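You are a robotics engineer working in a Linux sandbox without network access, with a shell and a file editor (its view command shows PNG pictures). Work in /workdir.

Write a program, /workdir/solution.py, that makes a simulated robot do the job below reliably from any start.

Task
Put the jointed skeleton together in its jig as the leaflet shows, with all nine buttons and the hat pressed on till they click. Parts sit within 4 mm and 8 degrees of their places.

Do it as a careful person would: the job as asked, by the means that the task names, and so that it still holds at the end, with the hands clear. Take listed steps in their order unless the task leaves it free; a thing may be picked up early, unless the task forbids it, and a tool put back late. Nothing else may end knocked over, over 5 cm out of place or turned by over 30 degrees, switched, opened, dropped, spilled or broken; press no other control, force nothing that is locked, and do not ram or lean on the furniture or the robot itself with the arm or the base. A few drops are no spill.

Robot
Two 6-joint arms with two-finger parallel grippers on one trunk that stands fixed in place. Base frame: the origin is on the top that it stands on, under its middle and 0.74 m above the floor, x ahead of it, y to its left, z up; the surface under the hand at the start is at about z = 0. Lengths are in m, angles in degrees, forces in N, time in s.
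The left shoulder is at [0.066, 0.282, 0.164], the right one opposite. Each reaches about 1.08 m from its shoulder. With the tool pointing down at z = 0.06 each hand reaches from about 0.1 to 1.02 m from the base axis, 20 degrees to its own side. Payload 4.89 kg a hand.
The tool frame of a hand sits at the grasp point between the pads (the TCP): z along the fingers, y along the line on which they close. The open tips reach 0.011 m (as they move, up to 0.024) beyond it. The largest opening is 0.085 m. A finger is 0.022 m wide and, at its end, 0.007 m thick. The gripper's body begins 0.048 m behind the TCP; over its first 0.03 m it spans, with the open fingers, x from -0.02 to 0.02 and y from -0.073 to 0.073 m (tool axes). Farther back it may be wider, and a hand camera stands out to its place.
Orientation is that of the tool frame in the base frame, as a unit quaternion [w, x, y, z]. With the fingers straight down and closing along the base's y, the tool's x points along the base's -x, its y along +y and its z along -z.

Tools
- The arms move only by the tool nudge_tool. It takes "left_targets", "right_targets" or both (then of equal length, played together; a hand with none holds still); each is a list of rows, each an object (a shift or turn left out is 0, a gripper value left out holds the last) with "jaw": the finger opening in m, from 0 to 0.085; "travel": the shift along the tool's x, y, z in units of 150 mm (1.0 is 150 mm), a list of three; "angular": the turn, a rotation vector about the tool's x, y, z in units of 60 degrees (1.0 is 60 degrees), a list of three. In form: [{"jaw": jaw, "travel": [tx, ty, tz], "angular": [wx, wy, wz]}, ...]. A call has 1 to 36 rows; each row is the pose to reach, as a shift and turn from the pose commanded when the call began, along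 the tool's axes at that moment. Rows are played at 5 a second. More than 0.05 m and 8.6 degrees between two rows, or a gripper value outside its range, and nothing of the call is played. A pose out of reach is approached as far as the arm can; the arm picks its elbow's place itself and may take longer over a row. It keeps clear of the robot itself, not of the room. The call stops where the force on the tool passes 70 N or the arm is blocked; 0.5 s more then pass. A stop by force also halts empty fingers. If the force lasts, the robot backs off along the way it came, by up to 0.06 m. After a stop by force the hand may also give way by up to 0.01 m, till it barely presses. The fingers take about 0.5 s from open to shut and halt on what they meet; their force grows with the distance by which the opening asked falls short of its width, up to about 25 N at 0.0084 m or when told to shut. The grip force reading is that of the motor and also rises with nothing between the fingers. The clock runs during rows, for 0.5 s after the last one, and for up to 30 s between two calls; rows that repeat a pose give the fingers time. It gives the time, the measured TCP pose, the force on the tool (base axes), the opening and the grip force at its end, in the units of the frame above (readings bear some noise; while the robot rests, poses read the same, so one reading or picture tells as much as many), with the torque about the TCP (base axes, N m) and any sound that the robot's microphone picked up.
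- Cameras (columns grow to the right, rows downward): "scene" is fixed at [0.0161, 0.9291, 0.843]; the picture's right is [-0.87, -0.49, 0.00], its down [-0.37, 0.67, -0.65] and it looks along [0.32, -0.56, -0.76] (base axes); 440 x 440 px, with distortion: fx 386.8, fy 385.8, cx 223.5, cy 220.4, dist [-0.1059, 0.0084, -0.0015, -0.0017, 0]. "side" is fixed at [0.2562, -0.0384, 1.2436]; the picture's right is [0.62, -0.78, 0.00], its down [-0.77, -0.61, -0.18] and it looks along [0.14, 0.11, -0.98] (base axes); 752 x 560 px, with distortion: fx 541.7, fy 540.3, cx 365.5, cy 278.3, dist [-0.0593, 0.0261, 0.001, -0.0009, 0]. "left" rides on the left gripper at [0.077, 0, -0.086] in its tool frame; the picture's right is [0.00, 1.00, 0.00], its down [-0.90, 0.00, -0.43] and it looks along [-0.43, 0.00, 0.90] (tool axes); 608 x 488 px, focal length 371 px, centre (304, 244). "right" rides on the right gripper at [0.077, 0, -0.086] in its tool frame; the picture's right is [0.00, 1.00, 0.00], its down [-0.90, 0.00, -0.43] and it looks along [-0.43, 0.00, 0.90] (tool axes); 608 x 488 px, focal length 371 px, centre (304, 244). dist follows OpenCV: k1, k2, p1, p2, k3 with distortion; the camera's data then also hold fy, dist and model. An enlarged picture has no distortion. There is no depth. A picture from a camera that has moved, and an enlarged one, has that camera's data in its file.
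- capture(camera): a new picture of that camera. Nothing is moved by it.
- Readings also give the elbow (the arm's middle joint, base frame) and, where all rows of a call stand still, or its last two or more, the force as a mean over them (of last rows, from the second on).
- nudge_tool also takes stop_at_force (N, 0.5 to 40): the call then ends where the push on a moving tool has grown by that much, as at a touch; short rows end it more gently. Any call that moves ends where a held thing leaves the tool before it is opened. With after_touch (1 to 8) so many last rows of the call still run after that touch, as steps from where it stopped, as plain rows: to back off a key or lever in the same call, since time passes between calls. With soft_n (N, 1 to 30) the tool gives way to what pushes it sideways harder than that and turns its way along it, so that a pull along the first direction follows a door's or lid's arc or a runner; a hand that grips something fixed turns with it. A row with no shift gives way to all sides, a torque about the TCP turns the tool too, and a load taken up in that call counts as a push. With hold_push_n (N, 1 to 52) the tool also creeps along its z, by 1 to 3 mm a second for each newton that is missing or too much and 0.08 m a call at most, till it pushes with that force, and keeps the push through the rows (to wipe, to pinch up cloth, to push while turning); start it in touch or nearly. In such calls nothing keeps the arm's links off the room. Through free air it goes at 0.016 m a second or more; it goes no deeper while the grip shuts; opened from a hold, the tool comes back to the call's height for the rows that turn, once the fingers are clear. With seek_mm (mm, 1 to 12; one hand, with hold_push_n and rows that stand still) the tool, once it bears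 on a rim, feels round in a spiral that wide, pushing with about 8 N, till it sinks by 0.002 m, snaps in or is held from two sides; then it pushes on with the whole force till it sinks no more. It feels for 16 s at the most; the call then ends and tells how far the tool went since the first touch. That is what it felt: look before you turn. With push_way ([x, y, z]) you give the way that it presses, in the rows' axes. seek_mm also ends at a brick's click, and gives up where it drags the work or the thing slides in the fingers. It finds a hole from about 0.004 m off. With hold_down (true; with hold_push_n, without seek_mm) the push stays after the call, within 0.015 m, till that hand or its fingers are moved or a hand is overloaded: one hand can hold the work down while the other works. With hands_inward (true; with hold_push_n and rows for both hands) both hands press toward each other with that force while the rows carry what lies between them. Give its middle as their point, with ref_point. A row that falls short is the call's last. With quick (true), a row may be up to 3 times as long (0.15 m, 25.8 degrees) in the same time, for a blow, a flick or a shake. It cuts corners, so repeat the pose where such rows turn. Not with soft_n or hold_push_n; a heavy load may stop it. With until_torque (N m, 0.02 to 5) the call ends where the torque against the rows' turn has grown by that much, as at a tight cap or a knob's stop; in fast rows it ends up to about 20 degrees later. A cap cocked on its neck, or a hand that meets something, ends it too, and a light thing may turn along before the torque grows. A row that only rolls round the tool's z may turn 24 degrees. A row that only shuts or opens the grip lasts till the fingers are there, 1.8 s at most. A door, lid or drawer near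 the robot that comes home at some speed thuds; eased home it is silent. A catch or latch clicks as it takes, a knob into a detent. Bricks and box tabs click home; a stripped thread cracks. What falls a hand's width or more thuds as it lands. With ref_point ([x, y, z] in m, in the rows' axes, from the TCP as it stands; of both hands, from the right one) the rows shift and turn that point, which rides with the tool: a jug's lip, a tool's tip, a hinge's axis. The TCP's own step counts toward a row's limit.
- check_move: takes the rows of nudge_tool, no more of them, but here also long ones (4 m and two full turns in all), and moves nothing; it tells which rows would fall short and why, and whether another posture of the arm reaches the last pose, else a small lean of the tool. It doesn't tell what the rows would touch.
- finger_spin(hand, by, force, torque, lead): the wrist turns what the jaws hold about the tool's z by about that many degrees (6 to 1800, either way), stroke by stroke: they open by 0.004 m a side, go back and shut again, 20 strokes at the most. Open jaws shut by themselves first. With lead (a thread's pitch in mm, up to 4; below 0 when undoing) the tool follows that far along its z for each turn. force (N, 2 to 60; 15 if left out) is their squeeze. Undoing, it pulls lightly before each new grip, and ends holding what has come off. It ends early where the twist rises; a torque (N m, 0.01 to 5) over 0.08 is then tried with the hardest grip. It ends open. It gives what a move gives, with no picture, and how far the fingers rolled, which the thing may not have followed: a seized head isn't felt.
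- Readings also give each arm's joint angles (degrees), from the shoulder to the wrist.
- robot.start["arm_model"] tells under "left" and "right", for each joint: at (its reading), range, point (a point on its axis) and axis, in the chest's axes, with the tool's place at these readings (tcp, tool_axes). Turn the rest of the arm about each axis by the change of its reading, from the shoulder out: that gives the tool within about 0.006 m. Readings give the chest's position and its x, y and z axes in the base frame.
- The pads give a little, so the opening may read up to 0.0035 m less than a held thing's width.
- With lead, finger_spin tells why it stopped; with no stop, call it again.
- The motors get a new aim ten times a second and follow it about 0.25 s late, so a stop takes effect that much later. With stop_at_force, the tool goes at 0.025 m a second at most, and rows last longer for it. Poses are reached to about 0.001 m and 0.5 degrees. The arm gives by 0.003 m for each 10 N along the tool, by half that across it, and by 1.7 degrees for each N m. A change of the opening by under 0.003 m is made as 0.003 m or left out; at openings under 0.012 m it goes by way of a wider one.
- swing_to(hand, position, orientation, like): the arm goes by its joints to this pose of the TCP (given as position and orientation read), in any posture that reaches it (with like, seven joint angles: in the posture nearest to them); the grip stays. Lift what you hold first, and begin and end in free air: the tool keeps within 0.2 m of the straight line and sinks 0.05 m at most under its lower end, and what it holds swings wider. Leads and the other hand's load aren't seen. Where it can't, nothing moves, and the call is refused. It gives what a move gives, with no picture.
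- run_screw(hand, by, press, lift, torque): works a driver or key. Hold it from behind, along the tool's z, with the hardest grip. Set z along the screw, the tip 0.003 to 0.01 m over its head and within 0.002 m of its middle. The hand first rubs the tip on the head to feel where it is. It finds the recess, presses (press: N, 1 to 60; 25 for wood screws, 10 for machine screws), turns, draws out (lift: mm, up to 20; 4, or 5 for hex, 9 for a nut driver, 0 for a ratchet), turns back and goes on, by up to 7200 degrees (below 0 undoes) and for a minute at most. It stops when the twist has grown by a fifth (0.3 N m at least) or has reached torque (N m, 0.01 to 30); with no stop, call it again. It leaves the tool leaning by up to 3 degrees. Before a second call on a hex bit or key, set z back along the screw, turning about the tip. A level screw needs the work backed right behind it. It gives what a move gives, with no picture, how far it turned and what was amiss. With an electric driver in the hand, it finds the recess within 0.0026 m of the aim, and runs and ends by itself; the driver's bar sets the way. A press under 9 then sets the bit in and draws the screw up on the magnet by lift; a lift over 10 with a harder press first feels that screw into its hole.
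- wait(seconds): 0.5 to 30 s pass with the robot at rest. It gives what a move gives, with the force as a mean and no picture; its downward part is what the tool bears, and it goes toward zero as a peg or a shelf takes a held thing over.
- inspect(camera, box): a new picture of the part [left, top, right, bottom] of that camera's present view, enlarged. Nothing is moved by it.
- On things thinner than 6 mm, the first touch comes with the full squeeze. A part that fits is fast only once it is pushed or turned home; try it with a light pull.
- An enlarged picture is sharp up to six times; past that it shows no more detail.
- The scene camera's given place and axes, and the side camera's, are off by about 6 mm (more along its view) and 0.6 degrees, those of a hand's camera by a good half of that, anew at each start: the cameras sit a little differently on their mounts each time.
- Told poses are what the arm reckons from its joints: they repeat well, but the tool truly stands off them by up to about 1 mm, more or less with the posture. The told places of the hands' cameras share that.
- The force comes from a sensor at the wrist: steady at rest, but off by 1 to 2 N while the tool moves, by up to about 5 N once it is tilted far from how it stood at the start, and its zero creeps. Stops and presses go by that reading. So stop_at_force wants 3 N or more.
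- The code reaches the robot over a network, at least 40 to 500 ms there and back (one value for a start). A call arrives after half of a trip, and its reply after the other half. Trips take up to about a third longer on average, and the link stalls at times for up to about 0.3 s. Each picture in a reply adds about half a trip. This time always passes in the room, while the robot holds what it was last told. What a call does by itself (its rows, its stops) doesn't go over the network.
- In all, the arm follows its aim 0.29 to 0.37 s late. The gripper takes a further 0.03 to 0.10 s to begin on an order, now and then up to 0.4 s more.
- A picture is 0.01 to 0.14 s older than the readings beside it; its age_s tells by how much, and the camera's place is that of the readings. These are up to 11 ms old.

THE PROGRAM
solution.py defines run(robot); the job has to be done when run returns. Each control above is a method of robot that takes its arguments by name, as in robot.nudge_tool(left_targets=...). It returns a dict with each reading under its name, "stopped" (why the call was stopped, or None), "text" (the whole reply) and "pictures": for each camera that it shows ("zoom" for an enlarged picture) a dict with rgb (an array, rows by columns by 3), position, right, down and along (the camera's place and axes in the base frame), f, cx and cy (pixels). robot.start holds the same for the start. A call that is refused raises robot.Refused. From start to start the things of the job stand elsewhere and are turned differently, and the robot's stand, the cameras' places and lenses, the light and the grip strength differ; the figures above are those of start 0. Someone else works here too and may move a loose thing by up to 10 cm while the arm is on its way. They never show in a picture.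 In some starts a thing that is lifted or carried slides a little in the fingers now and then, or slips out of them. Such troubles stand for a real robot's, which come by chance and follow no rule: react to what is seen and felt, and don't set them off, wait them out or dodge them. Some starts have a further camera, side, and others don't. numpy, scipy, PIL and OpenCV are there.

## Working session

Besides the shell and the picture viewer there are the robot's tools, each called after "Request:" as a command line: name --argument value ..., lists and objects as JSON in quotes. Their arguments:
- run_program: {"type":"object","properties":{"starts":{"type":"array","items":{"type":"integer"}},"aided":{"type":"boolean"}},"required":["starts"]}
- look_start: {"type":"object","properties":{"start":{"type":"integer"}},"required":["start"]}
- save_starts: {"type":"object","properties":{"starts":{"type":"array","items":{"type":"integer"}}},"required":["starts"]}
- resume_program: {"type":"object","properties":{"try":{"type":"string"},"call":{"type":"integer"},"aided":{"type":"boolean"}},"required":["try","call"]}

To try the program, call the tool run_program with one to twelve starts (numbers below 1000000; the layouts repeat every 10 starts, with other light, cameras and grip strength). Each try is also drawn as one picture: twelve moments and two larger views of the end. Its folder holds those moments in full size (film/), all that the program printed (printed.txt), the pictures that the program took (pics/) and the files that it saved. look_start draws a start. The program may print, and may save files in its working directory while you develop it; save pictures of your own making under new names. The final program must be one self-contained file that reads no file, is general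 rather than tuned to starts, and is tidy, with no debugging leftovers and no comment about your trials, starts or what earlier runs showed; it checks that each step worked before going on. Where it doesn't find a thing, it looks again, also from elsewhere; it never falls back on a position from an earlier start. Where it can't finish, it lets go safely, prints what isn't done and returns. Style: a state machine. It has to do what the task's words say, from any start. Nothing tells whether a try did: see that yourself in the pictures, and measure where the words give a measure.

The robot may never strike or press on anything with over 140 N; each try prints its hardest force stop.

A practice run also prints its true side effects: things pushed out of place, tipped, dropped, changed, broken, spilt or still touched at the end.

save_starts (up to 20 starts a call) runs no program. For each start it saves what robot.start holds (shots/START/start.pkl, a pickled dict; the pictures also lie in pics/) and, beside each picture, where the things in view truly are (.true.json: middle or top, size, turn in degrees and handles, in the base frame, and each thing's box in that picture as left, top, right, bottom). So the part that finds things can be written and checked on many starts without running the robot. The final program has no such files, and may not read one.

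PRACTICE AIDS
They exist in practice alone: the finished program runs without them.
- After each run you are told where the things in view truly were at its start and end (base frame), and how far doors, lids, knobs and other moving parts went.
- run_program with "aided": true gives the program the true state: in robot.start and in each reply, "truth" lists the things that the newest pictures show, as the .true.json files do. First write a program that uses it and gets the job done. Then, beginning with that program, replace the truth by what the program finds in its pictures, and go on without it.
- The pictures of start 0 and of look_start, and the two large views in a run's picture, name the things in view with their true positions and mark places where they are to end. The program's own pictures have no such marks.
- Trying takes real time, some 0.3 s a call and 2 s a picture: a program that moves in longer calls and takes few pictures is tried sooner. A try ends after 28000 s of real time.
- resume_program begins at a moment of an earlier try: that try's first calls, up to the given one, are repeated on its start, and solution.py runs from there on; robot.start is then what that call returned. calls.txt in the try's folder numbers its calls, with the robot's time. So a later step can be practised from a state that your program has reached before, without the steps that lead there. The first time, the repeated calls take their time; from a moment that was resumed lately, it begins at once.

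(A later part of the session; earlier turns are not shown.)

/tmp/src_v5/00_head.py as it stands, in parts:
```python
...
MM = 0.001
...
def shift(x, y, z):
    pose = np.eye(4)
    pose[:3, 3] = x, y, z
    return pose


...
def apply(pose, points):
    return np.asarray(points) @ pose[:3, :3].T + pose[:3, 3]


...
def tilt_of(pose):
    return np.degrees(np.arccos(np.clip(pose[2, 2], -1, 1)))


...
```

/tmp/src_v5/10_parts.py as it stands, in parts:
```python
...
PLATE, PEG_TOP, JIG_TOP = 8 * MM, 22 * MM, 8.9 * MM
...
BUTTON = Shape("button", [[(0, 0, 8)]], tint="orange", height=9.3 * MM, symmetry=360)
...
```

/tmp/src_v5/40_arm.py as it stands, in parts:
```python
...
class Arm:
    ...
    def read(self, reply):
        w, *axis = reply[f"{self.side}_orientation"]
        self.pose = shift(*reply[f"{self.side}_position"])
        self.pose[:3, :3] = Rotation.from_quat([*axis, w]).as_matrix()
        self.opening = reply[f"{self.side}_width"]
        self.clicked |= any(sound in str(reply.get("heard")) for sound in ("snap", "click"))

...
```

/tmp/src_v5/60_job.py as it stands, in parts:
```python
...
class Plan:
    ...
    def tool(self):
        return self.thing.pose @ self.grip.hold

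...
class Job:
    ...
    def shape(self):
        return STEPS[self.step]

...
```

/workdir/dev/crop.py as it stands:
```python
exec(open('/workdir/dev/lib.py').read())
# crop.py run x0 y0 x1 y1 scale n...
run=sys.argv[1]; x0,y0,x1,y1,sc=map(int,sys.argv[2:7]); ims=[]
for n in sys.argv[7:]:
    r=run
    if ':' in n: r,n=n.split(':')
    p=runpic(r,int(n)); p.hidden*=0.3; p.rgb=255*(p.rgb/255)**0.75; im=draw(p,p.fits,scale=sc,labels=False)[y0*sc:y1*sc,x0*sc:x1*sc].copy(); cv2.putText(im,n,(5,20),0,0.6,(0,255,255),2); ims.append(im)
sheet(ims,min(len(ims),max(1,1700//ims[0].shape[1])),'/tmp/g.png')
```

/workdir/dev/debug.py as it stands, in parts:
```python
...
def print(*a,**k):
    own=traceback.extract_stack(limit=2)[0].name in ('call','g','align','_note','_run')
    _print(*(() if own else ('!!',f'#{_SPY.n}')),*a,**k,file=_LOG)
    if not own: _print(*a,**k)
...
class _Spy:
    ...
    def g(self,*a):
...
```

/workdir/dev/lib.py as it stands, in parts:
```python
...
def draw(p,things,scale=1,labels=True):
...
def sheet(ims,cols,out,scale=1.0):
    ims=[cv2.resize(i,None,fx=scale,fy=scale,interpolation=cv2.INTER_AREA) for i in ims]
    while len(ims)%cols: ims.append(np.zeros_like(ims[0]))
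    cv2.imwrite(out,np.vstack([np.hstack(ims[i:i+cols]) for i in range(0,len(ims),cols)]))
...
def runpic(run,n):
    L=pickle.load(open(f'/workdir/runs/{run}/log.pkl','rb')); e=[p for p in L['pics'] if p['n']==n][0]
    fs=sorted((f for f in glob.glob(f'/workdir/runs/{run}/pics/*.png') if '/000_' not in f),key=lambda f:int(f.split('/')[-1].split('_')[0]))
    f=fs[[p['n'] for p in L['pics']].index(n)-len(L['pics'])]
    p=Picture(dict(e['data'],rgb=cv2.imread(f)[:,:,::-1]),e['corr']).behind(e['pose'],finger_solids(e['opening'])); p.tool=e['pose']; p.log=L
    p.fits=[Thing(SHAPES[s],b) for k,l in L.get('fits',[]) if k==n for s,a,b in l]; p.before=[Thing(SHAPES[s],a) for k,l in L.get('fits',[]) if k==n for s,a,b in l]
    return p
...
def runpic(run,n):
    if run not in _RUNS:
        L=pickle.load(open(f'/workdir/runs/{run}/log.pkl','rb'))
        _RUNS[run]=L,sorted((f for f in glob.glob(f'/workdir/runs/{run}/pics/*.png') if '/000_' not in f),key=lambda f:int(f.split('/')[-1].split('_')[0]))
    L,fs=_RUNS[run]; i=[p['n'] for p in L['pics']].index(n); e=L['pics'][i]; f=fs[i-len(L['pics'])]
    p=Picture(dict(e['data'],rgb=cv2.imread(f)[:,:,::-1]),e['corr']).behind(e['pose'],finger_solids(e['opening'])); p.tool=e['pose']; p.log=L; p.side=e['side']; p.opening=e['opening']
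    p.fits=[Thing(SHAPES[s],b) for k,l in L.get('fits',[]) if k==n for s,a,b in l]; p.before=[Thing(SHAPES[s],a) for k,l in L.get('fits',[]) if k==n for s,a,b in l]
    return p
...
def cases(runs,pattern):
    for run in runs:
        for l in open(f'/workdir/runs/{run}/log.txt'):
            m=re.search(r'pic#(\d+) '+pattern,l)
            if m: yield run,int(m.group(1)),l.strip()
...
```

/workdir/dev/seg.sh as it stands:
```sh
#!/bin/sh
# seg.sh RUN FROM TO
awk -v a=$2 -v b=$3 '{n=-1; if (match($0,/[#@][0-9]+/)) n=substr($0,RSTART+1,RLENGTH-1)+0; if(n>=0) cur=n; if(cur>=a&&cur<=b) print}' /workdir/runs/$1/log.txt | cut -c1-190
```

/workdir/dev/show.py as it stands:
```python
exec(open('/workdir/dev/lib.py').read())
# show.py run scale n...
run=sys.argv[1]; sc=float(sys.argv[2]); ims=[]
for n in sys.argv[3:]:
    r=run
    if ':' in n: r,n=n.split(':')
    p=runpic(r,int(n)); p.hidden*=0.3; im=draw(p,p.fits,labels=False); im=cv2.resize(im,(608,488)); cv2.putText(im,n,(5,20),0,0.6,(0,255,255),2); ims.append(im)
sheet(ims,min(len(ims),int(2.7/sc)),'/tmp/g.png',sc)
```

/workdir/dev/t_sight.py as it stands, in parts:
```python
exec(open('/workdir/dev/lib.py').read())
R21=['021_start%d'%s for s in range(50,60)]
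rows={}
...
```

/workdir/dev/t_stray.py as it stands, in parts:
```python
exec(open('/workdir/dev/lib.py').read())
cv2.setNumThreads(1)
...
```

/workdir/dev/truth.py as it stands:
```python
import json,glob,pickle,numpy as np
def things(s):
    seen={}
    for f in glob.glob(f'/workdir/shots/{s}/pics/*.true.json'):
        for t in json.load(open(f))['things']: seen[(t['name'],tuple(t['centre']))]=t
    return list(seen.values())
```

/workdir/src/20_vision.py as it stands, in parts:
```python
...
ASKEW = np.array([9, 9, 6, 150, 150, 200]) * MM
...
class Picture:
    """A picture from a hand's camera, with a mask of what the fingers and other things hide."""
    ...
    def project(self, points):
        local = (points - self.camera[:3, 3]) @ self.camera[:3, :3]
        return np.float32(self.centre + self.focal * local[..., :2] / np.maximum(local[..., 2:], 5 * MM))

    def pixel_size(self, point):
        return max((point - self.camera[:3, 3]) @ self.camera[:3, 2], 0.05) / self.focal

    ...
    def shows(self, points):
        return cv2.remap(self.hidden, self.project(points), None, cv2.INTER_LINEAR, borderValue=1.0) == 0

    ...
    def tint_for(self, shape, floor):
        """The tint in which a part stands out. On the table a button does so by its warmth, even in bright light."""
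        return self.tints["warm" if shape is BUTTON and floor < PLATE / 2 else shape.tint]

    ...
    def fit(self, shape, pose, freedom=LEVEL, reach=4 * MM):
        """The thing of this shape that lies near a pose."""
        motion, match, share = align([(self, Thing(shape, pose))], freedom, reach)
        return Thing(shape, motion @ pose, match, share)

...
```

```bash
cd /workdir; grep -n "assembly\|^\[\|survey" runs/032_start76/log.txt | cut -c1-170 | sed -n 1,50p; python3 dev/crop.py 032_start76 100 0 508 400 2 302 353
```

```text
1:    pic#26 survey/leaflet: d=[-3.43  0.28 -7.96] rot=[ 0.1  -0.33  0.51] match=1.00 share=1.00
2:    pic#59 survey/leaflet: d=[ 0.57 -1.47  1.06] rot=[-0.04 -0.01  0.02] match=1.00 share=1.00
3:survey 175.0 359s jig (346.0,194.6,0.0 y-0.1 t0.0) leaflet (526.0,94.5,0.0 y-1.6 t0.0) wall 0.7880000000000001 [('left', array([ 0.64,  3.59, -8.49,  6.92, -2.52,  8.69
5:[202.9s @70 371s] rib cage: right at (151.9,393.4,-0.1 y99.3 t0.0) offers=3 lean=0 w=16 idle=160.0 cost=2.4
17:[240.7s @95 399s] rib cage: right at (366.3,496.3,0.0 y-45.0 t0.0) offers=3 lean=0 w=16 idle=160.0 cost=2.7
24:    pic#109 sight/assembly: d=[-0.04 -0.09 -0.04] rot=[-0.04  0.03  0.05] match=0.94 share=0.32
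27:    pic#115 check/assembly: d=[-0.05  0.14 -0.07] rot=[-0.02  0.01  0.04] match=0.94 share=0.31
30:[280.6s @115 428s] left forearm: right at (300.1,-157.0,0.2 y-11.3 t0.0) offers=3 lean=0 w=14 idle=60.0 cost=0.6
37:    pic#132 sight/assembly: d=[ 0.36  0.42 -0.29] rot=[ 0.07 -0.04  0.01] match=0.96 share=0.28
40:    pic#138 check/assembly: d=[ 0.28  0.31 -0.58] rot=[ 0.05 -0.02  0.04] match=0.97 share=0.27
43:[315.8s @138 451s] right forearm: left at (237.3,591.5,-0.0 y161.1 t0.0) offers=3 lean=0 w=14 idle=60.0 cost=1.3
50:    pic#156 sight/assembly: d=[-1.24 -0.73  0.17] rot=[-0.02  0.05 -0.01] match=0.96 share=0.34
53:    pic#164 check/assembly: d=[-1.22 -0.89  0.15] rot=[-0.01  0.06  0.01] match=0.97 share=0.43
56:[350.0s @164 475s] left shin: left at (518.0,474.7,-0.1 y-80.7 t0.0) offers=3 lean=0 w=14 idle=60.0 cost=0.5
63:    pic#178 sight/assembly: d=[1.44 0.39 0.13] rot=[ 0.04 -0.06  0.  ] match=0.96 share=0.25
66:    pic#187 check/assembly: d=[ 1.48  0.71 -0.13] rot=[ 0.03 -0.02  0.06] match=0.92 share=0.28
69:[389.6s @187 500s] right shin: right at (481.9,-376.5,0.0 y23.6 t0.0) offers=3 lean=0 w=14 idle=60.0 cost=1.7
75:[400.5s @196 508s] right shin: right at (404.9,-376.4,0.1 y17.0 t0.0) offers=3 lean=0 w=14 idle=60.0 cost=1.0
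82:    pic#211 sight/assembly: d=[ 0.4  -0.19  0.1 ] rot=[-0.02 -0.01  0.  ] match=0.95 share=0.24
85:    pic#220 check/assembly: d=[ 0.27 -0.34  0.24] rot=[ 0.02 -0.01 -0.01] match=0.97 share=0.24
88:    pic#223 remeasure/assembly: d=[-0.16  0.2  -0.12] rot=[-0.09 -0.05  0.03] match=0.99 share=0.98
90:[437.2s @223 533s] left upper arm: right at (547.1,-274.5,0.1 y76.8 t0.0) offers=3 lean=0 w=14 idle=60.0 cost=0.6
97:    pic#234 sight/assembly: d=[0.19 0.19 0.25] rot=[ 0.03 -0.09  0.04] match=0.97 share=0.35
100:    pic#239 check/assembly: d=[-0.93 -0.75  0.89] rot=[ 0.   -0.07 -0.18] match=0.77 share=0.44
103:[469.6s @239 555s] right upper arm: left at (489.7,571.7,0.0 y9.8 t0.0) offers=3 lean=0 w=14 idle=60.0 cost=1.8
110:    pic#257 sight/assembly: d=[-0.56 -1.37  0.11] rot=[-0.02  0.02  0.17] match=0.95 share=0.33
113:    pic#265 check/assembly: d=[-0.82 -1.25  0.14] rot=[-0.02 -0.    0.14] match=0.89 share=0.39
116:    pic#268 remeasure/assembly: d=[ 0.3  -1.24  0.17] rot=[ 0.04 -0.01  0.13] match=0.87 share=0.89
118:[507.5s @268 583s] left thigh: left at (450.1,381.1,-0.0 y27.1 t0.0) offers=3 lean=0 w=14 idle=60.0 cost=0.8
125:    pic#280 sight/assembly: d=[-1.67  0.03  0.55] rot=[-0.05 -0.02  0.11] match=0.97 share=0.39
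128:    pic#288 check/assembly: d=[-2.07  0.07  0.48] rot=[-0.07  0.11 -0.04] match=0.68 share=0.46
131:[535.0s @288 608s] right thigh: left at (405.4,-211.5,0.1 y174.1 t0.0) offers=3 lean=0 w=14 idle=60.0 cost=0.9
138:    pic#302 sight/assembly: d=[-1.75 -0.87 -0.16] rot=[-0.1   0.12  0.03] match=0.74 share=0.42
145:    pic#312 sight/assembly: d=[-1.67 -1.01 -0.11] rot=[-0.09  0.09  0.07] match=0.78 share=0.42
152:    pic#322 sight/assembly: d=[-1.42 -0.84  0.51] rot=[-0.15  0.02  0.05] match=0.82 share=0.42
160:    pic#338 remeasure/assembly: d=[ 0.48 -2.31  0.45] rot=[-0.09 -0.07 -0.02] match=0.91 share=0.87
162:[606.3s @338 673s] right thigh: left at (380.0,-180.0,0.0 y-117.8 t0.0) offers=3 lean=0 w=14 idle=60.0 cost=1.5
169:    pic#353 sight/assembly: d=[-2.22 -1.05  0.14] rot=[-0.1   0.05  0.  ] match=0.97 share=0.42
176:    pic#363 sight/assembly: d=[-1.92 -1.07  0.13] rot=[-0.02  0.    0.01] match=0.94 share=0.42
179:    pic#370 check/assembly: d=[-1.64 -1.14  0.02] rot=[-0.2  -0.04 -0.01] match=0.91 share=0.50
182:    pic#373 remeasure/assembly: d=[ 0.56 -2.08  0.39] rot=[-0.   -0.06 -0.16] match=0.97 share=0.84
184:[654.0s @373 717s] skull: left at (539.4,-209.3,0.1 y-63.5 t0.0) offers=3 lean=0 w=22 idle=60.0 cost=1.1
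193:    pic#390 remeasure/assembly: d=[ 0.4  -1.84  0.37] rot=[-0.03 -0.05  0.  ] match=0.97 share=0.84
195:[681.0s @390 732s] skull: left at (524.2,-216.0,-0.0 y-67.1 t0.0) offers=3 lean=0 w=22 idle=60.0 cost=1.3
202:    pic#402 sight/assembly: d=[-2.38 -0.38  0.29] rot=[-0.    0.03 -0.05] match=0.97 share=0.12
205:    pic#408 check/assembly: d=[-2.38 -0.89  0.37] rot=[0.01 0.01 0.  ] match=0.98 share=0.23
208:    pic#411 remeasure/assembly: d=[ 0.42 -2.03  0.44] rot=[-0.01 -0.06  0.02] match=0.97 share=0.83
210:[713.0s @411 756s] neck button: left at (382.7,383.1,-0.0 y-0.0 t0.0) offers=3 lean=0 w=16 idle=60.0 cost=0.3
216:    pic#425 sight/assembly: d=[-0.1  -2.39  0.38] rot=[-0.07  0.08 -0.02] match=0.98 share=0.34
221:    pic#435 check/assembly: d=[ 0.12 -2.51  0.36] rot=[-0.06 -0.01  0.04] match=0.94 share=0.45
```

View /tmp/g.png

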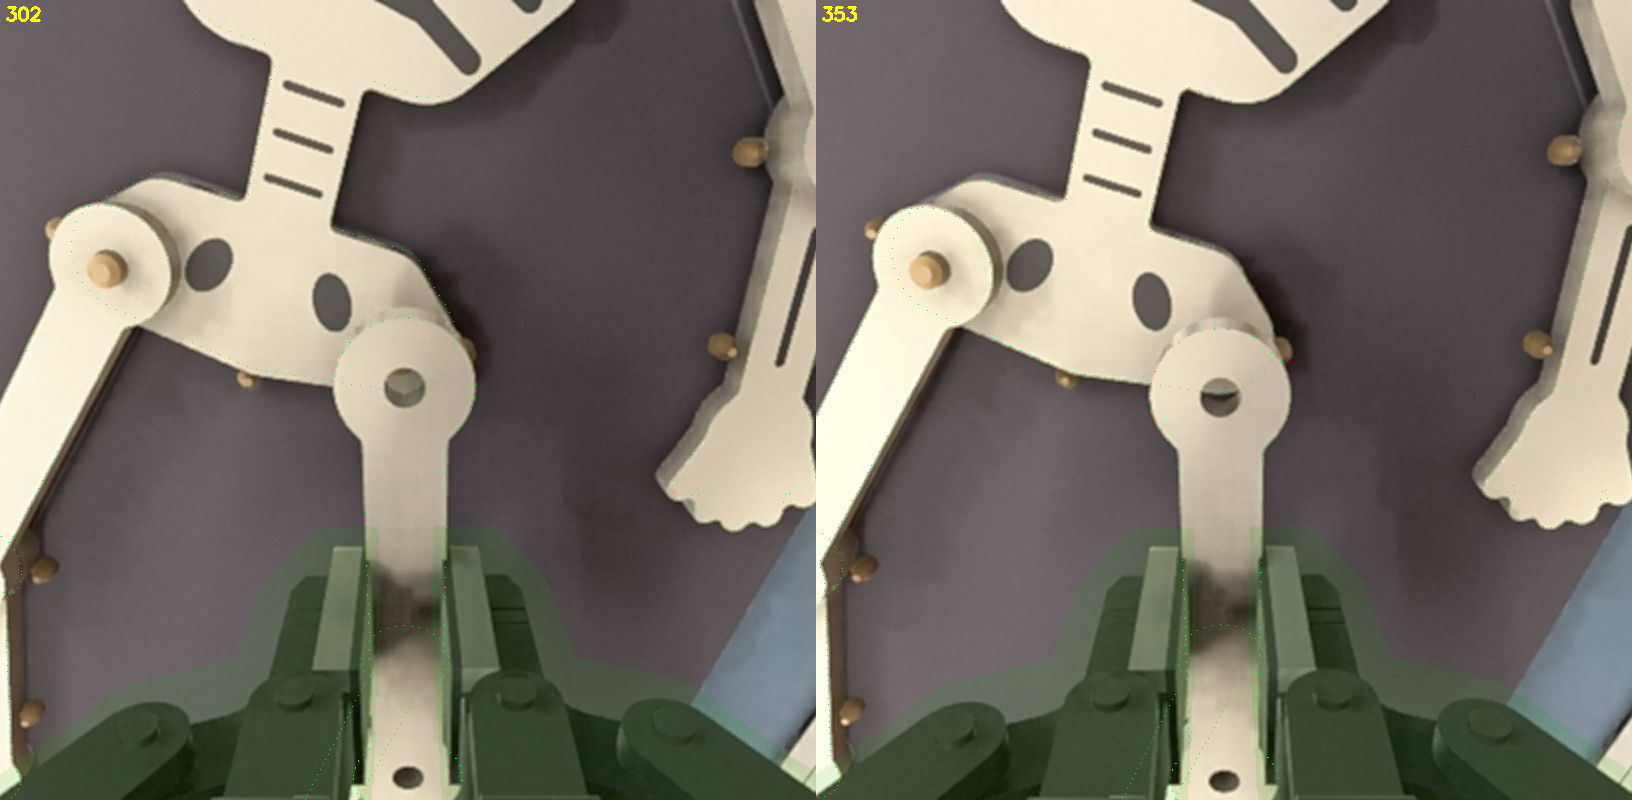

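```bash
cd /workdir; for s in 70 72 73 75 76 77 78; do echo == $s; grep "^!!" runs/032_start$s/log.txt | cut -c1-120; done; dev/seg.sh 032_start76 70 96; cat /tmp/stray1.txt /tmp/plan.txt | cut -c1-260
```

```text
== 70
!! #107 left forearm: stopped in row 19 (right hand): the held thing left the tool; the commanded pose is now the measur
!! #222 right shin: stopped in row 4 (left hand): the held thing left the tool; the commanded pose is now the measured o
!! #336 right thigh: stopped in row 13 (left hand): the held thing left the tool; the commanded pose is now the measured
!! #452 left shoulder button: the part doesn't lie right in the fingers
!! #734 The skeleton is put together.
== 72
!! #340 left shoulder button: the fingers didn't close on the part
!! #552 The skeleton is put together.
== 73
!! #105 rib cage: the fingers didn't close on the part
!! #251 right shin: stopped in row 5 (right hand): the held thing left the tool; the commanded pose is now the measured 
!! #523 left hip button: the fingers met something on the way down
!! #732 hat: the part doesn't go down on its seat
!! #747 The skeleton is put together.
== 75
!! #609 The skeleton is put together.
== 76
!! #87 rib cage: the part doesn't lie right in the fingers
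!! #193 right shin: the part is no longer where it was
!! #307 right thigh: the part doesn't go down on its seat
!! #317 right thigh: the part doesn't go down on its seat
!! #327 right thigh: the part doesn't go down on its seat
!! #358 right thigh: the part doesn't go down on its seat
!! #381 skull: stopped in row 5 (left hand): the held thing left the tool; the commanded pose is now the measured one
!! #656 The skeleton is put together.
== 77
!! #568 The skeleton is put together.
== 78
!! #100 left forearm: the fingers met something on the way down
!! #133 right forearm: the part is no longer where it was
!! #626 The skeleton is put together.
[202.9s @70 371s] rib cage: right at (151.9,393.4,-0.1 y99.3 t0.0) offers=3 lean=0 w=16 idle=160.0 cost=2.4
    pic#77 approach/rib cage: d=[-0.08 -1.2  -0.1 ] rot=[ 0.    0.   -0.01] match=0.97 share=0.59
    pic#77 approach/rib cage: d=[-0.03 -1.19 -0.29] rot=[0.18 0.05 0.  ] match=0.97 share=0.59
    #82 r n=5 [6] -> p=[247.  410.3  25.3] F=[0.4, 0.3, 0.3] w=0.0227  
       short -0.0 side [0.33 0.15]
    pic#87 fit_or_askew/rib cage: d=[-0.19  0.63 -0.1 ] rot=[-0.24 -0.05  1.53] match=0.42 share=0.28
    pic#87 fit_or_askew/rib cage: d=[ 1.7  -0.35 -4.71] rot=[1.12 0.91 0.16] match=0.62 share=0.27
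!! #87 rib cage: the part doesn't lie right in the fingers
  #89 recover -> set_aside
    #93 r n=12 [3] -> p=[298.6 428.2  26.2] F=[0.0, -0.5, 2.8] w=0.016  STOP
       short 8.5 side [0.8  0.26]
  #95 set_aside -> choose
[240.7s @95 399s] rib cage: right at (366.3,496.3,0.0 y-45.0 t0.0) offers=3 lean=0 w=16 idle=160.0 cost=2.7
032_start79 112 29s ['forearm [331.   5.  29.] tilt 8 m0.95 s0.56']
032_start79 116 28s ['forearm [331.   8.  31.] tilt 9 m0.93 s0.57', 'thigh [ 289. -281.   12.] tilt 9 m0.88 s1.00']
019_start0 The skeleton is put together.
    18s rows 1124 high 0.08 right forearm@[0.14 0.62]l l15 c12*; right knee button@[ 0.09 -0.32]l l15 c26*; hat@[ 0.16 -0.33]l l0 c10
019_start22 The skeleton is put together.
    11s rows 1070 high 0.08 skull@[ 0.17 -0.1 ]r l0 c9*
019_start3 The skeleton is put together.
    16s rows 1177 high 0.08 left shin@[0.22 0.47]l l30 c12*; right hip button@[ 0.18 -0.36]l l0 c11; left knee button@[0.66 0.3 ]l l30 c14*; right knee button@[ 0.15 -0.36]l l15 c26*
019_start34 The skeleton is put together.
    10s rows 945 high 0.2 right forearm@[ 0.58 -0.16]l l0 c10; left shin@[0.24 0.56]l l15 c11*
```

```bash
cd /workdir; dev/seg.sh 032_start72 325 350; echo; dev/seg.sh 032_start73 88 118; echo;  dev/seg.sh 032_start73 508 535; echo; dev/seg.sh 032_start73 715 745; echo; dev/seg.sh 032_start78 88 112; echo;  dev/seg.sh 032_start70 440 462
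```

```text
    #326 r n=5 [25] -> p=[346.1 194.9  51.4] F=[-2.3, -3.4, 15.3] w=0.0155 {'heard': 'snap'} 
       short 6.8 side [0.19 0.14]
    pic#330 check/assembly: d=[-0.32 -0.2   0.32] rot=[-0.07 -0.06  0.02] match=0.98 share=0.40
    pic#330 check/button: d=[-0.12  0.04 -0.01] rot=[ 0.65 -0.48  0.  ] match=1.00 share=1.00
    pic#330 check/button: d=[-0.15  0.03  0.  ] rot=[ 0. -0.  0.] match=1.00 share=1.00
[527.2s @330 654s] left shoulder button: right at (474.3,-293.5,-0.0 y-0.0 t0.0) offers=3 lean=0 w=16 idle=60.0 cost=0.4
    pic#333 approach/button: d=[-0.92 -0.08 -0.02] rot=[-0. -0. -0.] match=1.00 share=1.00
    pic#333 approach/button: d=[-0.72 -0.09 -0.43] rot=[-0.09  0.02  0.  ] match=1.00 share=1.00
    #339 r n=5 [6] -> p=[ 475.2 -293.7   26.9] F=[0.6, -0.2, -0.6] w=0.0228  
       short 0.1 side [0.01 0.12]
!! #340 left shoulder button: the fingers didn't close on the part
  #342 recover -> look_nearby
  #345 look_nearby -> choose
[543.6s @345 667s] left shoulder button: right at (438.8,-373.5,0.0 y-0.0 t0.0) offers=3 lean=0 w=16 idle=60.0 cost=0.4
    pic#348 approach/button: d=[ 0.01 -0.25 -0.02] rot=[ 0. -0.  0.] match=1.00 share=1.00
    pic#348 approach/button: d=[ 0.19 -0.25 -0.36] rot=[ 0.17 -0.25  0.  ] match=1.00 share=1.00

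    #93 r n=12 [3] -> p=[340.  417.3  29.6] F=[-0.6, 0.0, 0.8] w=0.016  STOP
       short 8.6 side [-0.64 -0.23]
  #95 set_aside -> choose
[210.5s @95 392s] rib cage: left at (369.5,512.5,0.0 y-17.4 t0.0) offers=3 lean=0 w=16 idle=60.0 cost=1.5
    pic#101 approach/rib cage: d=[ 3.04 -1.32  0.23] rot=[-0.    0.02  0.19] match=0.98 share=0.59
    pic#101 approach/rib cage: d=[ 3.1  -1.33  0.08] rot=[-0.15  0.11  0.18] match=0.98 share=0.59
    #104 l n=5 [6] -> p=[341.1 416.7  25.6] F=[-0.2, 0.1, -0.1] w=0.0228  
       short 0.3 side [0.11 0.24]
!! #105 rib cage: the fingers didn't close on the part
  #107 recover -> look_nearby
  #110 look_nearby -> choose
[223.3s @110 402s] rib cage: left at (328.8,539.7,-0.4 y-22.7 t0.0) offers=0 lean=15 w=16 idle=60.0 cost=9.8
    pic#113 approach/rib cage: d=[0.2  0.03 0.19] rot=[ 0.01  0.02 -0.01] match=0.98 share=0.55
    pic#113 approach/rib cage: d=[ 0.33  0.04 -0.32] rot=[0.21 0.17 0.05] match=0.98 share=0.55
    #117 l n=5 [6] -> p=[292.6 452.6  28.5] F=[-1.8, -0.5, 3.6] w=0.0224  
       short 1.2 side [0.41 0.24]

    #509 r n=4 [25] -> p=[389.5  75.7  51.5] F=[-1.1, -0.5, 15.6] w=0.016 {'heard': 'snap'} 
       short 6.2 side [0.62 0.06]
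    pic#513 check/assembly: d=[ 0.66 -0.39 -0.5 ] rot=[ 0.16  0.05 -0.01] match=0.93 share=0.32
    pic#513 check/button: d=[-0.12 -0.16  0.09] rot=[-0.17 -0.43  0.  ] match=1.00 share=1.00
    pic#513 check/button: d=[-0.11 -0.15  0.  ] rot=[-0. -0. -0.] match=1.00 share=1.00
[758.6s @513 856s] left hip button: right at (440.8,82.9,0.0 y0.0 t0.0) offers=3 lean=0 w=16 idle=60.0 cost=8.8
    pic#518 approach/button: d=[ 1.15 -0.04 -0.04] rot=[-0. -0. -0.] match=1.00 share=1.00
    pic#518 approach/button: d=[ 1.44 -0.05 -0.64] rot=[-0.01 -0.37 -0.  ] match=1.00 share=1.00
    #523 r n=5 [6] -> p=[439.6  82.9  33. ] F=[-0.4, 0.5, 0.9] w=0.0228  STOP
       short 6.2 side [-0.04 -0.06]
!! #523 left hip button: the fingers met something on the way down
  #525 recover -> look_nearby
  #532 look_nearby -> choose
[799.9s @532 885s] left hip button: left at (183.4,-362.5,-0.0 y-0.0 t0.0) offers=3 lean=0 w=16 idle=160.0 cost=10.5

    pic#716 approach/hat: d=[-0.24  0.26  0.01] rot=[-0.    0.01  0.17] match=0.91 share=1.00
    pic#716 approach/hat: d=[-0.49  0.32 -0.35] rot=[1.33 2.35 0.31] match=0.97 share=1.00
    #722 l n=5 [6] -> p=[ 352.  -253.1   24.3] F=[-0.1, 0.3, 0.3] w=0.0435  
       short -0.2 side [-0.55  0.8 ]
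    pic#727 sight/hat: d=[ 0.28 -0.14 -0.06] rot=[ 0.23 -0.33  0.74] match=0.76 share=0.55
    pic#727 sight/assembly: d=[ 0.8  -0.44  0.19] rot=[0.01 0.01 0.22] match=0.93 share=0.14
    #732 l n=6 [7] -> p=[294.9 223.6  53.6] F=[-0.8, 0.5, -0.2] w=0.0359  STOP
       short 6.5 side [-0.54  0.24]
!! #732 hat: the part doesn't go down on its seat
  #734 recover -> carry
    pic#737 sight/hat: d=[ 0.1  -0.17 -0.02] rot=[ 0.04 -0.13 -0.  ] match=0.82 share=0.56
    pic#737 sight/assembly: d=[ 0.43 -0.79  0.4 ] rot=[-0.    0.    0.16] match=0.92 share=0.13
    #742 l n=6 [7] -> p=[295.4 223.4  50.1] F=[-0.7, 0.8, -0.1] w=0.0359 {'heard': 'snap'} STOP
       short 3.2 side [-0.31  0.25]
    pic#745 check/assembly: d=[ 0.69 -0.91  0.1 ] rot=[-0.01  0.03  0.22] match=0.94 share=0.21
    pic#745 check/hat: d=[ 1.25  0.3  -2.88] rot=[-1.62 -2.37 -0.05] match=0.89 share=1.00
    pic#745 check/hat: d=[-0.93  0.08 -0.03] rot=[ 0.    0.   -0.07] match=0.80 share=1.00

    #91 l n=7 [7] -> p=[344.9  97.2  34.7] F=[-0.1, 0.2, 0.0] w=0.016  STOP
       short 2.0 side [-0.72  0.29]
    pic#94 check/assembly: d=[-0.71 -0.11 -0.18] rot=[-0.01 -0.05  0.15] match=0.92 share=0.31
    pic#94 check/rib cage: d=[ 0.72 -0.11 -0.02] rot=[-0.18  0.04  0.2 ] match=0.98 share=0.58
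    pic#94 check/rib cage: d=[ 0.71 -0.1   0.01] rot=[-0.    0.    0.22] match=0.98 share=0.58
[208.9s @94 397s] left forearm: left at (454.5,633.7,0.1 y93.1 t0.0) offers=3 lean=0 w=14 idle=60.0 cost=0.7
    pic#97 approach/forearm: d=[ 0.77  0.37 -0.18] rot=[ 0.    0.   -0.01] match=0.95 share=0.82
    pic#97 approach/forearm: d=[ 1.26  0.39 -1.34] rot=[-0.02  0.75  0.01] match=0.95 share=0.82
    #100 l n=8 [6] -> p=[478.4 635.9  45.2] F=[-1.3, -0.1, 5.5] w=0.0201  STOP
       short 19.9 side [ 0.32 -0.37]
!! #100 left forearm: the fingers met something on the way down
  #102 recover -> look_nearby
  #105 look_nearby -> choose
[227.6s @105 412s] left forearm: left at (484.4,626.2,12.3 y92.6 t4.1) offers=0 lean=0 w=14 idle=60.0 cost=9.2 ASKEW
    pic#109 approach/forearm: d=[ 3.84  0.34 -0.69] rot=[-0.02 -0.   -0.33] match=0.94 share=1.00
    pic#109 approach/forearm: d=[4.49 0.38 7.57] rot=[-0.23  4.79 -0.35] match=0.96 share=1.00
[235.4s @109 416s] left forearm: left at (150.2,-83.4,0.0 y-65.2 t0.0) offers=3 lean=0 w=14 idle=60.0 cost=1.0

    pic#442 approach/button: d=[-0.55 -1.15 -0.04] rot=[ 0. -0.  0.] match=1.00 share=1.00
    pic#442 approach/button: d=[-0.18 -1.1  -0.78] rot=[ 0.43 -0.02  0.  ] match=1.00 share=1.00
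    #447 l n=5 [6] -> p=[426.7 414.9  26.5] F=[1.1, -0.1, 0.6] w=0.0227  
       short -0.3 side [0.02 0.02]
    pic#452 sight/button: d=[ 1.28 -0.05  0.02] rot=[ 0.  0. -0.] match=0.10 share=0.42
!! #452 left shoulder button: the part doesn't lie right in the fingers
  #454 recover -> set_aside
    #458 l n=12 [3] -> p=[320.3 359.7  24.7] F=[0.8, 0.2, 1.1] w=0.0152  STOP
       short 6.2 side [0.19 0.4 ]
  #460 set_aside -> choose
```

```bash
cd /workdir; python3 dev/show.py 032_start78 0.85 97 105 109 032_start76:87 032_start70:452 032_start73:727; dev/seg.sh 032_start78 109 150 | grep -v "^    pic\|short"
```

```text
[235.4s @109 416s] left forearm: left at (150.2,-83.4,0.0 y-65.2 t0.0) offers=3 lean=0 w=14 idle=60.0 cost=1.0
    #117 l n=5 [6] -> p=[128.6 -93.4  25.7] F=[0.6, -0.6, 0.6] w=0.0207  
    #127 l n=7 [7] -> p=[246.1 104.1  34.8] F=[0.3, -0.6, 1.1] w=0.0136  STOP
[261.3s @130 436s] right forearm: left at (453.8,634.0,0.0 y93.1 t0.0) offers=0 lean=0 w=6 idle=60.0 cost=12.5
!! #133 right forearm: the part is no longer where it was
  #133 recover -> look_nearby
  #140 look_nearby -> choose
[286.3s @140 459s] right forearm: left at (487.9,625.6,0.4 y92.9 t0.0) offers=3 lean=0 w=14 idle=60.0 cost=0.7
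    #150 l n=5 [6] -> p=[512.9 627.7  25. ] F=[0.3, -0.3, 0.3] w=0.0207  
```

View /tmp/g.png

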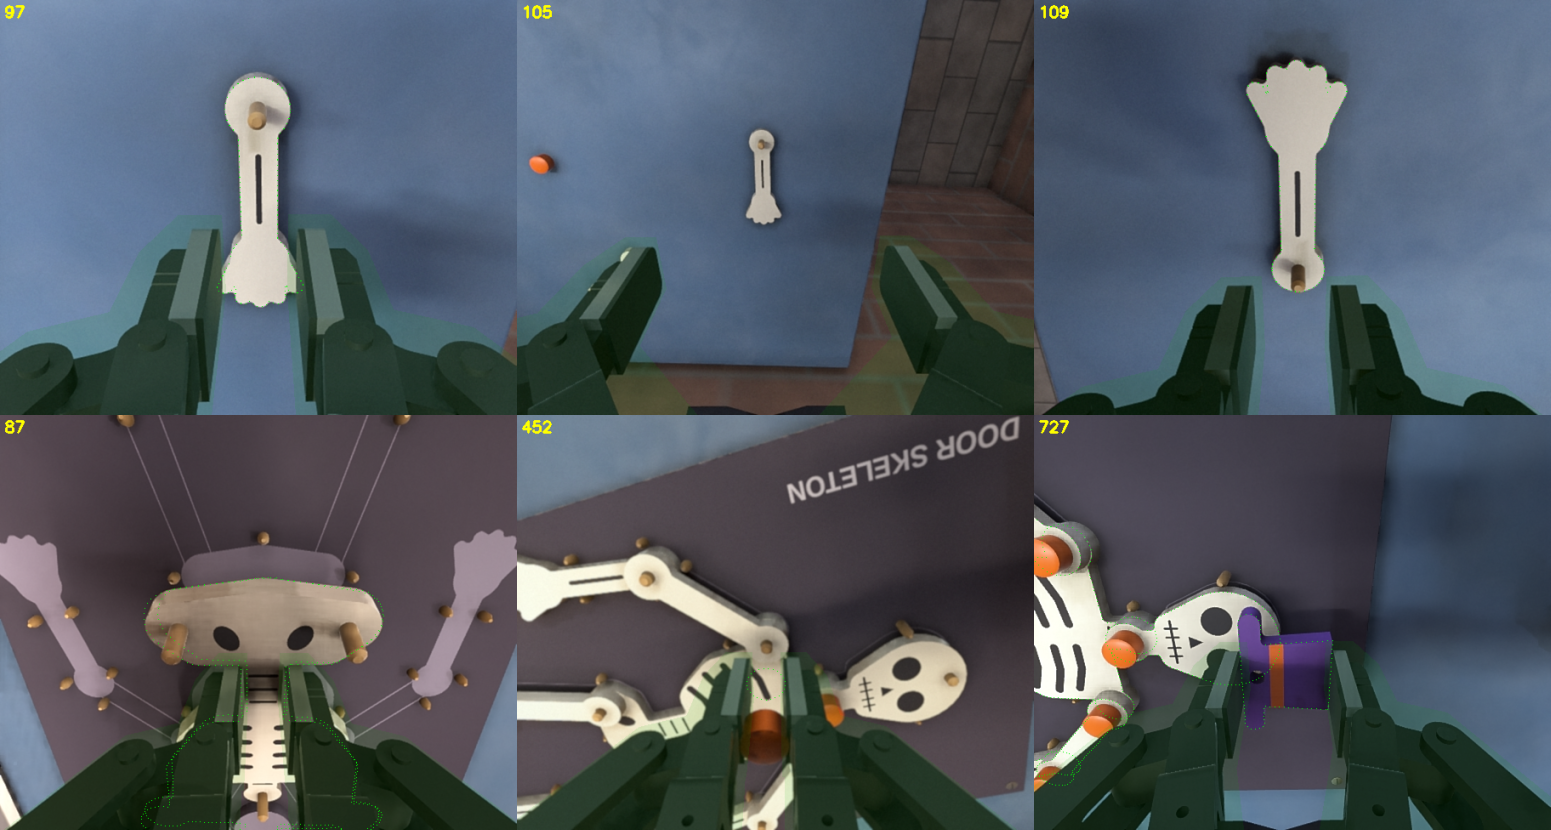

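```bash
cd /workdir; pkill -f t_stray; cat /tmp/stray1.txt /tmp/plan.txt | cut -c1-260; cat > dev/t_sight2.py <<'E'
exec(open('/workdir/dev/lib.py').read())
cv2.setNumThreads(1)
old=Picture.edges
def edges(self, shape, pose, reach):
        rim, normals = apply(pose, shape.rim), shape.normals @ pose[:3, :3].T
        step = max(0.5 * self.pixel_size(rim.mean(0)), 0.1 * MM)
        count = int(np.ceil(reach / step)) + 3
        points = rim[:, None] + step * np.arange(-count, count + 1)[:, None] * normals[:, None]
        in_view = self.shows(points[:, count - 3:count + 4]).all(1)
        tint = self.tint_for(shape, pose[2, 3])
        fall = self.fall(points, tint)
        facing = (((self.camera[:3, 3] - rim) * normals).sum(1) > 0) & (shape.wall > 0)
        fall[facing] += (self.fall(points - shape.wall * pose[:3, 2], tint)+W*self.fall(points,-tint))[facing]
        nearness = 1 - 0.5 * np.linspace(-1, 1, fall.shape[1]) ** 2
        best = (fall * nearness)[:, 1:-1].argmax(1) + 1
        before, peak, after = (fall[np.arange(len(rim)), best + i] for i in (-1, 0, 1))
        offset = (best + 1 - count + np.clip((after - before) / (4 * peak - 2 * before - 2 * after + 1e-6), -1, 1)) * step
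        found = in_view & (peak > max(3.0, 0.15 * np.percentile(peak, 70)))
        planes = np.cross(rim - self.camera[:3, 3], shape.tangents @ pose[:3, :3].T)
        planes /= (planes * normals).sum(1, keepdims=True)
        return rim[found], planes[found], offset[found], facing[found], in_view.sum()
W=1
runs=['021_start%d'%s for s in range(50,60)]+['032_start%d'%s for s in range(70,80)]
rows={}
for run,n,l in cases(runs,'sight/assembly'):
    p=runpic(run,n); b=p.before[0]
    if (run,n) in rows: continue
    r=[]
    for e in (old,edges):
        Picture.edges=e
        held=p.fit(b.shape,b.pose,np.array([2,2,0.3,1,1,0.1] if b.shape is BUTTON else [3,3,0.4,8,8,20])*MM,3*MM)
        r.append((held.match,(held.middle-b.middle)@p.tool[:3,:3]*1e3))
    rows[run,n]=(b.shape.name,r)
for name in dict.fromkeys(r[0] for r in rows.values()):
    R=[r[1] for r in rows.values() if r[0]==name]; print(name,len(R),*[np.percentile([r[i][0] for r in R],[0,10,50]).round(2) for i in (0,1)])
for k,(name,r) in rows.items():
    if abs(r[0][0]-r[1][0])>0.1 or np.abs(r[0][1]-r[1][1]).max()>0.5 or r[1][0]<0.75: print(k,name,'old %.2f'%r[0][0],r[0][1].round(1),'new %.2f'%r[1][0],r[1][1].round(1))
E
OMP_NUM_THREADS=1 timeout 550 python3 dev/t_sight2.py
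```

```text
032_start79 112 29s ['forearm [331.   5.  29.] tilt 8 m0.95 s0.56']
032_start79 116 28s ['forearm [331.   8.  31.] tilt 9 m0.93 s0.57', 'thigh [ 289. -281.   12.] tilt 9 m0.88 s1.00']
032_start79 139 19s ['forearm [331.   6.  29.] tilt 11 m0.94 s0.61']
032_start79 143 44s ['forearm [334.   7.  32.] tilt 13 m0.97 s0.63']
019_start0 The skeleton is put together.
    18s rows 1124 high 0.08 right forearm@[0.14 0.62]l l15 c12*; right knee button@[ 0.09 -0.32]l l15 c26*; hat@[ 0.16 -0.33]l l0 c10
019_start22 The skeleton is put together.
    11s rows 1070 high 0.08 skull@[ 0.17 -0.1 ]r l0 c9*
019_start3 The skeleton is put together.
    16s rows 1177 high 0.08 left shin@[0.22 0.47]l l30 c12*; right hip button@[ 0.18 -0.36]l l0 c11; left knee button@[0.66 0.3 ]l l30 c14*; right knee button@[ 0.15 -0.36]l l15 c26*
019_start34 The skeleton is put together.
    10s rows 945 high 0.2 right forearm@[ 0.58 -0.16]l l0 c10; left shin@[0.24 0.56]l l15 c11*
019_start25 The skeleton is put together.
    13s rows 1130 high 0.08 rib cage@[0.24 0.46]l l30 c11*; left upper arm@[0.18 0.64]l l15 c10*; right upper arm@[ 0.28 -0.44]r l15 c11*; right knee button@[ 0.65 -0.15]r l15 c10*
019_start6 The skeleton is put together.
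    15s rows 1041 high 0.2 right knee button@[ 0.13 -0.31]l l15 c13*
019_start27 The skeleton is put together.
    16s rows 1018 high 0.08 left knee button@[0.2  0.39]r l0 c10; right knee button@[0.68 0.37]l l30 c13*; hat@[ 0.17 -0.32]l l0 c11
019_start28 The skeleton is put together.
    16s rows 1025 high 0.08 left shin@[0.22 0.52]l l15 c10*; right knee button@[0.17 0.38]l l45 c20*
rib cage 20 [0.73 0.94 1.  ] [0.73 0.94 1.  ]
forearm 38 [0.69 0.84 0.98] [0.69 0.84 0.99]
left shin 17 [0.8  0.84 0.95] [0.8  0.84 0.95]
right shin 17 [0.92 0.95 0.96] [0.91 0.95 0.96]
upper arm 37 [0.69 0.93 0.98] [0.69 0.93 0.99]
thigh 39 [0.85 0.9  0.95] [0.85 0.91 0.95]
skull 23 [0.41 0.78 0.9 ] [0.44 0.76 0.9 ]
button 150 [0.68 1.   1.  ] [0.73 1.   1.  ]
hat 16 [0.61 0.69 0.81] [0.63 0.71 0.83]
('021_start54', 131) forearm old 0.73 [ 1.2 -0.1  0.7] new 0.73 [ 1.2 -0.1  0.7]
('021_start54', 525) hat old 0.68 [-1.3  0.8 -0.1] new 0.68 [-1.3  0.8 -0.1]
('021_start56', 251) upper arm old 0.69 [ 1.7 -0.5  0.5] new 0.70 [ 1.7 -0.5  0.5]
('021_start56', 259) upper arm old 0.75 [0.3 0.5 0.2] new 0.69 [0.3 0.5 0.2]
('021_start56', 349) skull old 0.77 [ 3.6  0.9 -0.2] new 0.75 [ 3.6  0.9 -0.2]
('021_start58', 102) forearm old 0.69 [-0.6  0.6 -0.1] new 0.69 [-0.6  0.6 -0.1]
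('032_start70', 474) button old 0.68 [ 0.5 -1.   0.1] new 0.73 [ 0.5 -0.9  0.1]
('032_start70', 722) hat old 0.61 [1.  0.3 0. ] new 0.63 [1.  0.3 0. ]
('032_start71', 389) skull old 0.41 [-0.7 -0.6 -0. ] new 0.44 [-0.7 -0.5 -0. ]
('032_start71', 399) skull old 0.42 [ 0.6  0.1 -0. ] new 0.44 [0.6 0.1 0. ]
('032_start71', 1102) hat old 0.74 [-0.3  0.3  0.1] new 0.90 [-0.4  0.3  0.1]
('032_start73', 142) rib cage old 0.73 [-0.8  0.6  2.3] new 0.73 [-0.8  0.6  2.3]
('032_start76', 647) hat old 0.78 [-0.9 -0.7 -0. ] new 0.74 [-1.  -0.7  0. ]
```

```bash
cd /workdir; cat > /tmp/t.py <<'E'
exec(open('/workdir/dev/lib.py').read())
ims=[]
for run,n in (('032_start71',379),('032_start76',87),('021_start56',349)):
    p=runpic(run,n); b=p.before[0]
    for dx in (-4,-2,0,2,4):
        pose=shift(*p.tool[:3,0]*dx*MM)@b.pose
        t=p.fit(b.shape,pose,np.array([3,3,0.4,8,8,20])*MM,3*MM); a=p.fit(b.shape,pose,ASKEW,5*MM)
        print(run,n,dx,'level',((t.middle-b.middle)@p.tool[:3,:3]*1e3).round(1),round(t.match,2),'askew',((a.middle-b.middle)@p.tool[:3,:3]*1e3).round(1),round(a.match,2),round(tilt_of(a.pose),1))
        if dx==0:
            q=copy(p); q.hidden=p.hidden*0.3
            for th in (b,t):
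                im=draw(q,[],4)
                for h,c in ((0,(0,255,0)),(PLATE,(0,0,255))):
                    for u in (q.project(apply(th.pose,th.shape.rim-(0,0,h)))+0.5)*4-0.5: cv2.circle(im,(int(u[0]),int(u[1])),1,c,-1)
                ims.append(im[760:1560,860:1580])
sheet(ims,3,'/tmp/g.png',0.7)
E
python3 /tmp/t.py
```

```text
032_start71 379 -4 level [ 0.1 -0.3  0.1] 0.51 askew [ 0.6 -0.4  0.5] 0.95 2.5
032_start71 379 -2 level [ 3.3 -0.4  0.1] 0.65 askew [ 0.7 -0.4  0.4] 0.95 2.6
032_start71 379 0 level [ 4.7 -0.3 -0.2] 0.85 askew [ 0.7 -0.4  0.3] 0.95 2.6
032_start71 379 2 level [ 4.7 -0.3 -0.2] 0.84 askew [ 0.9 -0.3  0.2] 0.95 2.7
032_start71 379 4 level [ 4.7 -0.3 -0.2] 0.84 askew [ 8.7 -2.5 -4.7] 0.81 5.9
032_start76 87 -4 level [-2.3 -1.3 -0.2] 0.54 askew [-0.5  0.   2.7] 0.53 7.7
032_start76 87 -2 level [-2.3 -1.3 -0.2] 0.54 askew [-0.2  0.3  4.4] 0.57 9.4
032_start76 87 0 level [-0.2  0.6 -0.1] 0.42 askew [ 1.7 -0.4 -4.7] 0.62 1.3
032_start76 87 2 level [-0.2  0.5 -0.1] 0.42 askew [ 1.7 -0.1 -4.6] 0.62 1.2
032_start76 87 4 level [ 0.3 -0.  -0.3] 0.54 askew [ 1.8  0.2 -4.5] 0.61 1.4
021_start56 349 -4 level [2.3 0.9 0.1] 0.68 askew [-0.1  0.7  0.1] 0.92 2.4
021_start56 349 -2 level [ 3.5  0.9 -0.2] 0.75 askew [-0.1  0.7  0. ] 0.9 2.4
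021_start56 349 0 level [ 3.6  0.9 -0.2] 0.77 askew [ 0.1  0.7 -0.1] 0.92 2.5
021_start56 349 2 level [ 3.6  0.9 -0.2] 0.77 askew [ 0.2  0.7 -0.2] 0.92 2.6
021_start56 349 4 level [ 3.6  0.9 -0.2] 0.77 askew [ 5.2  1.1 -2.1] 0.82 0.6
```

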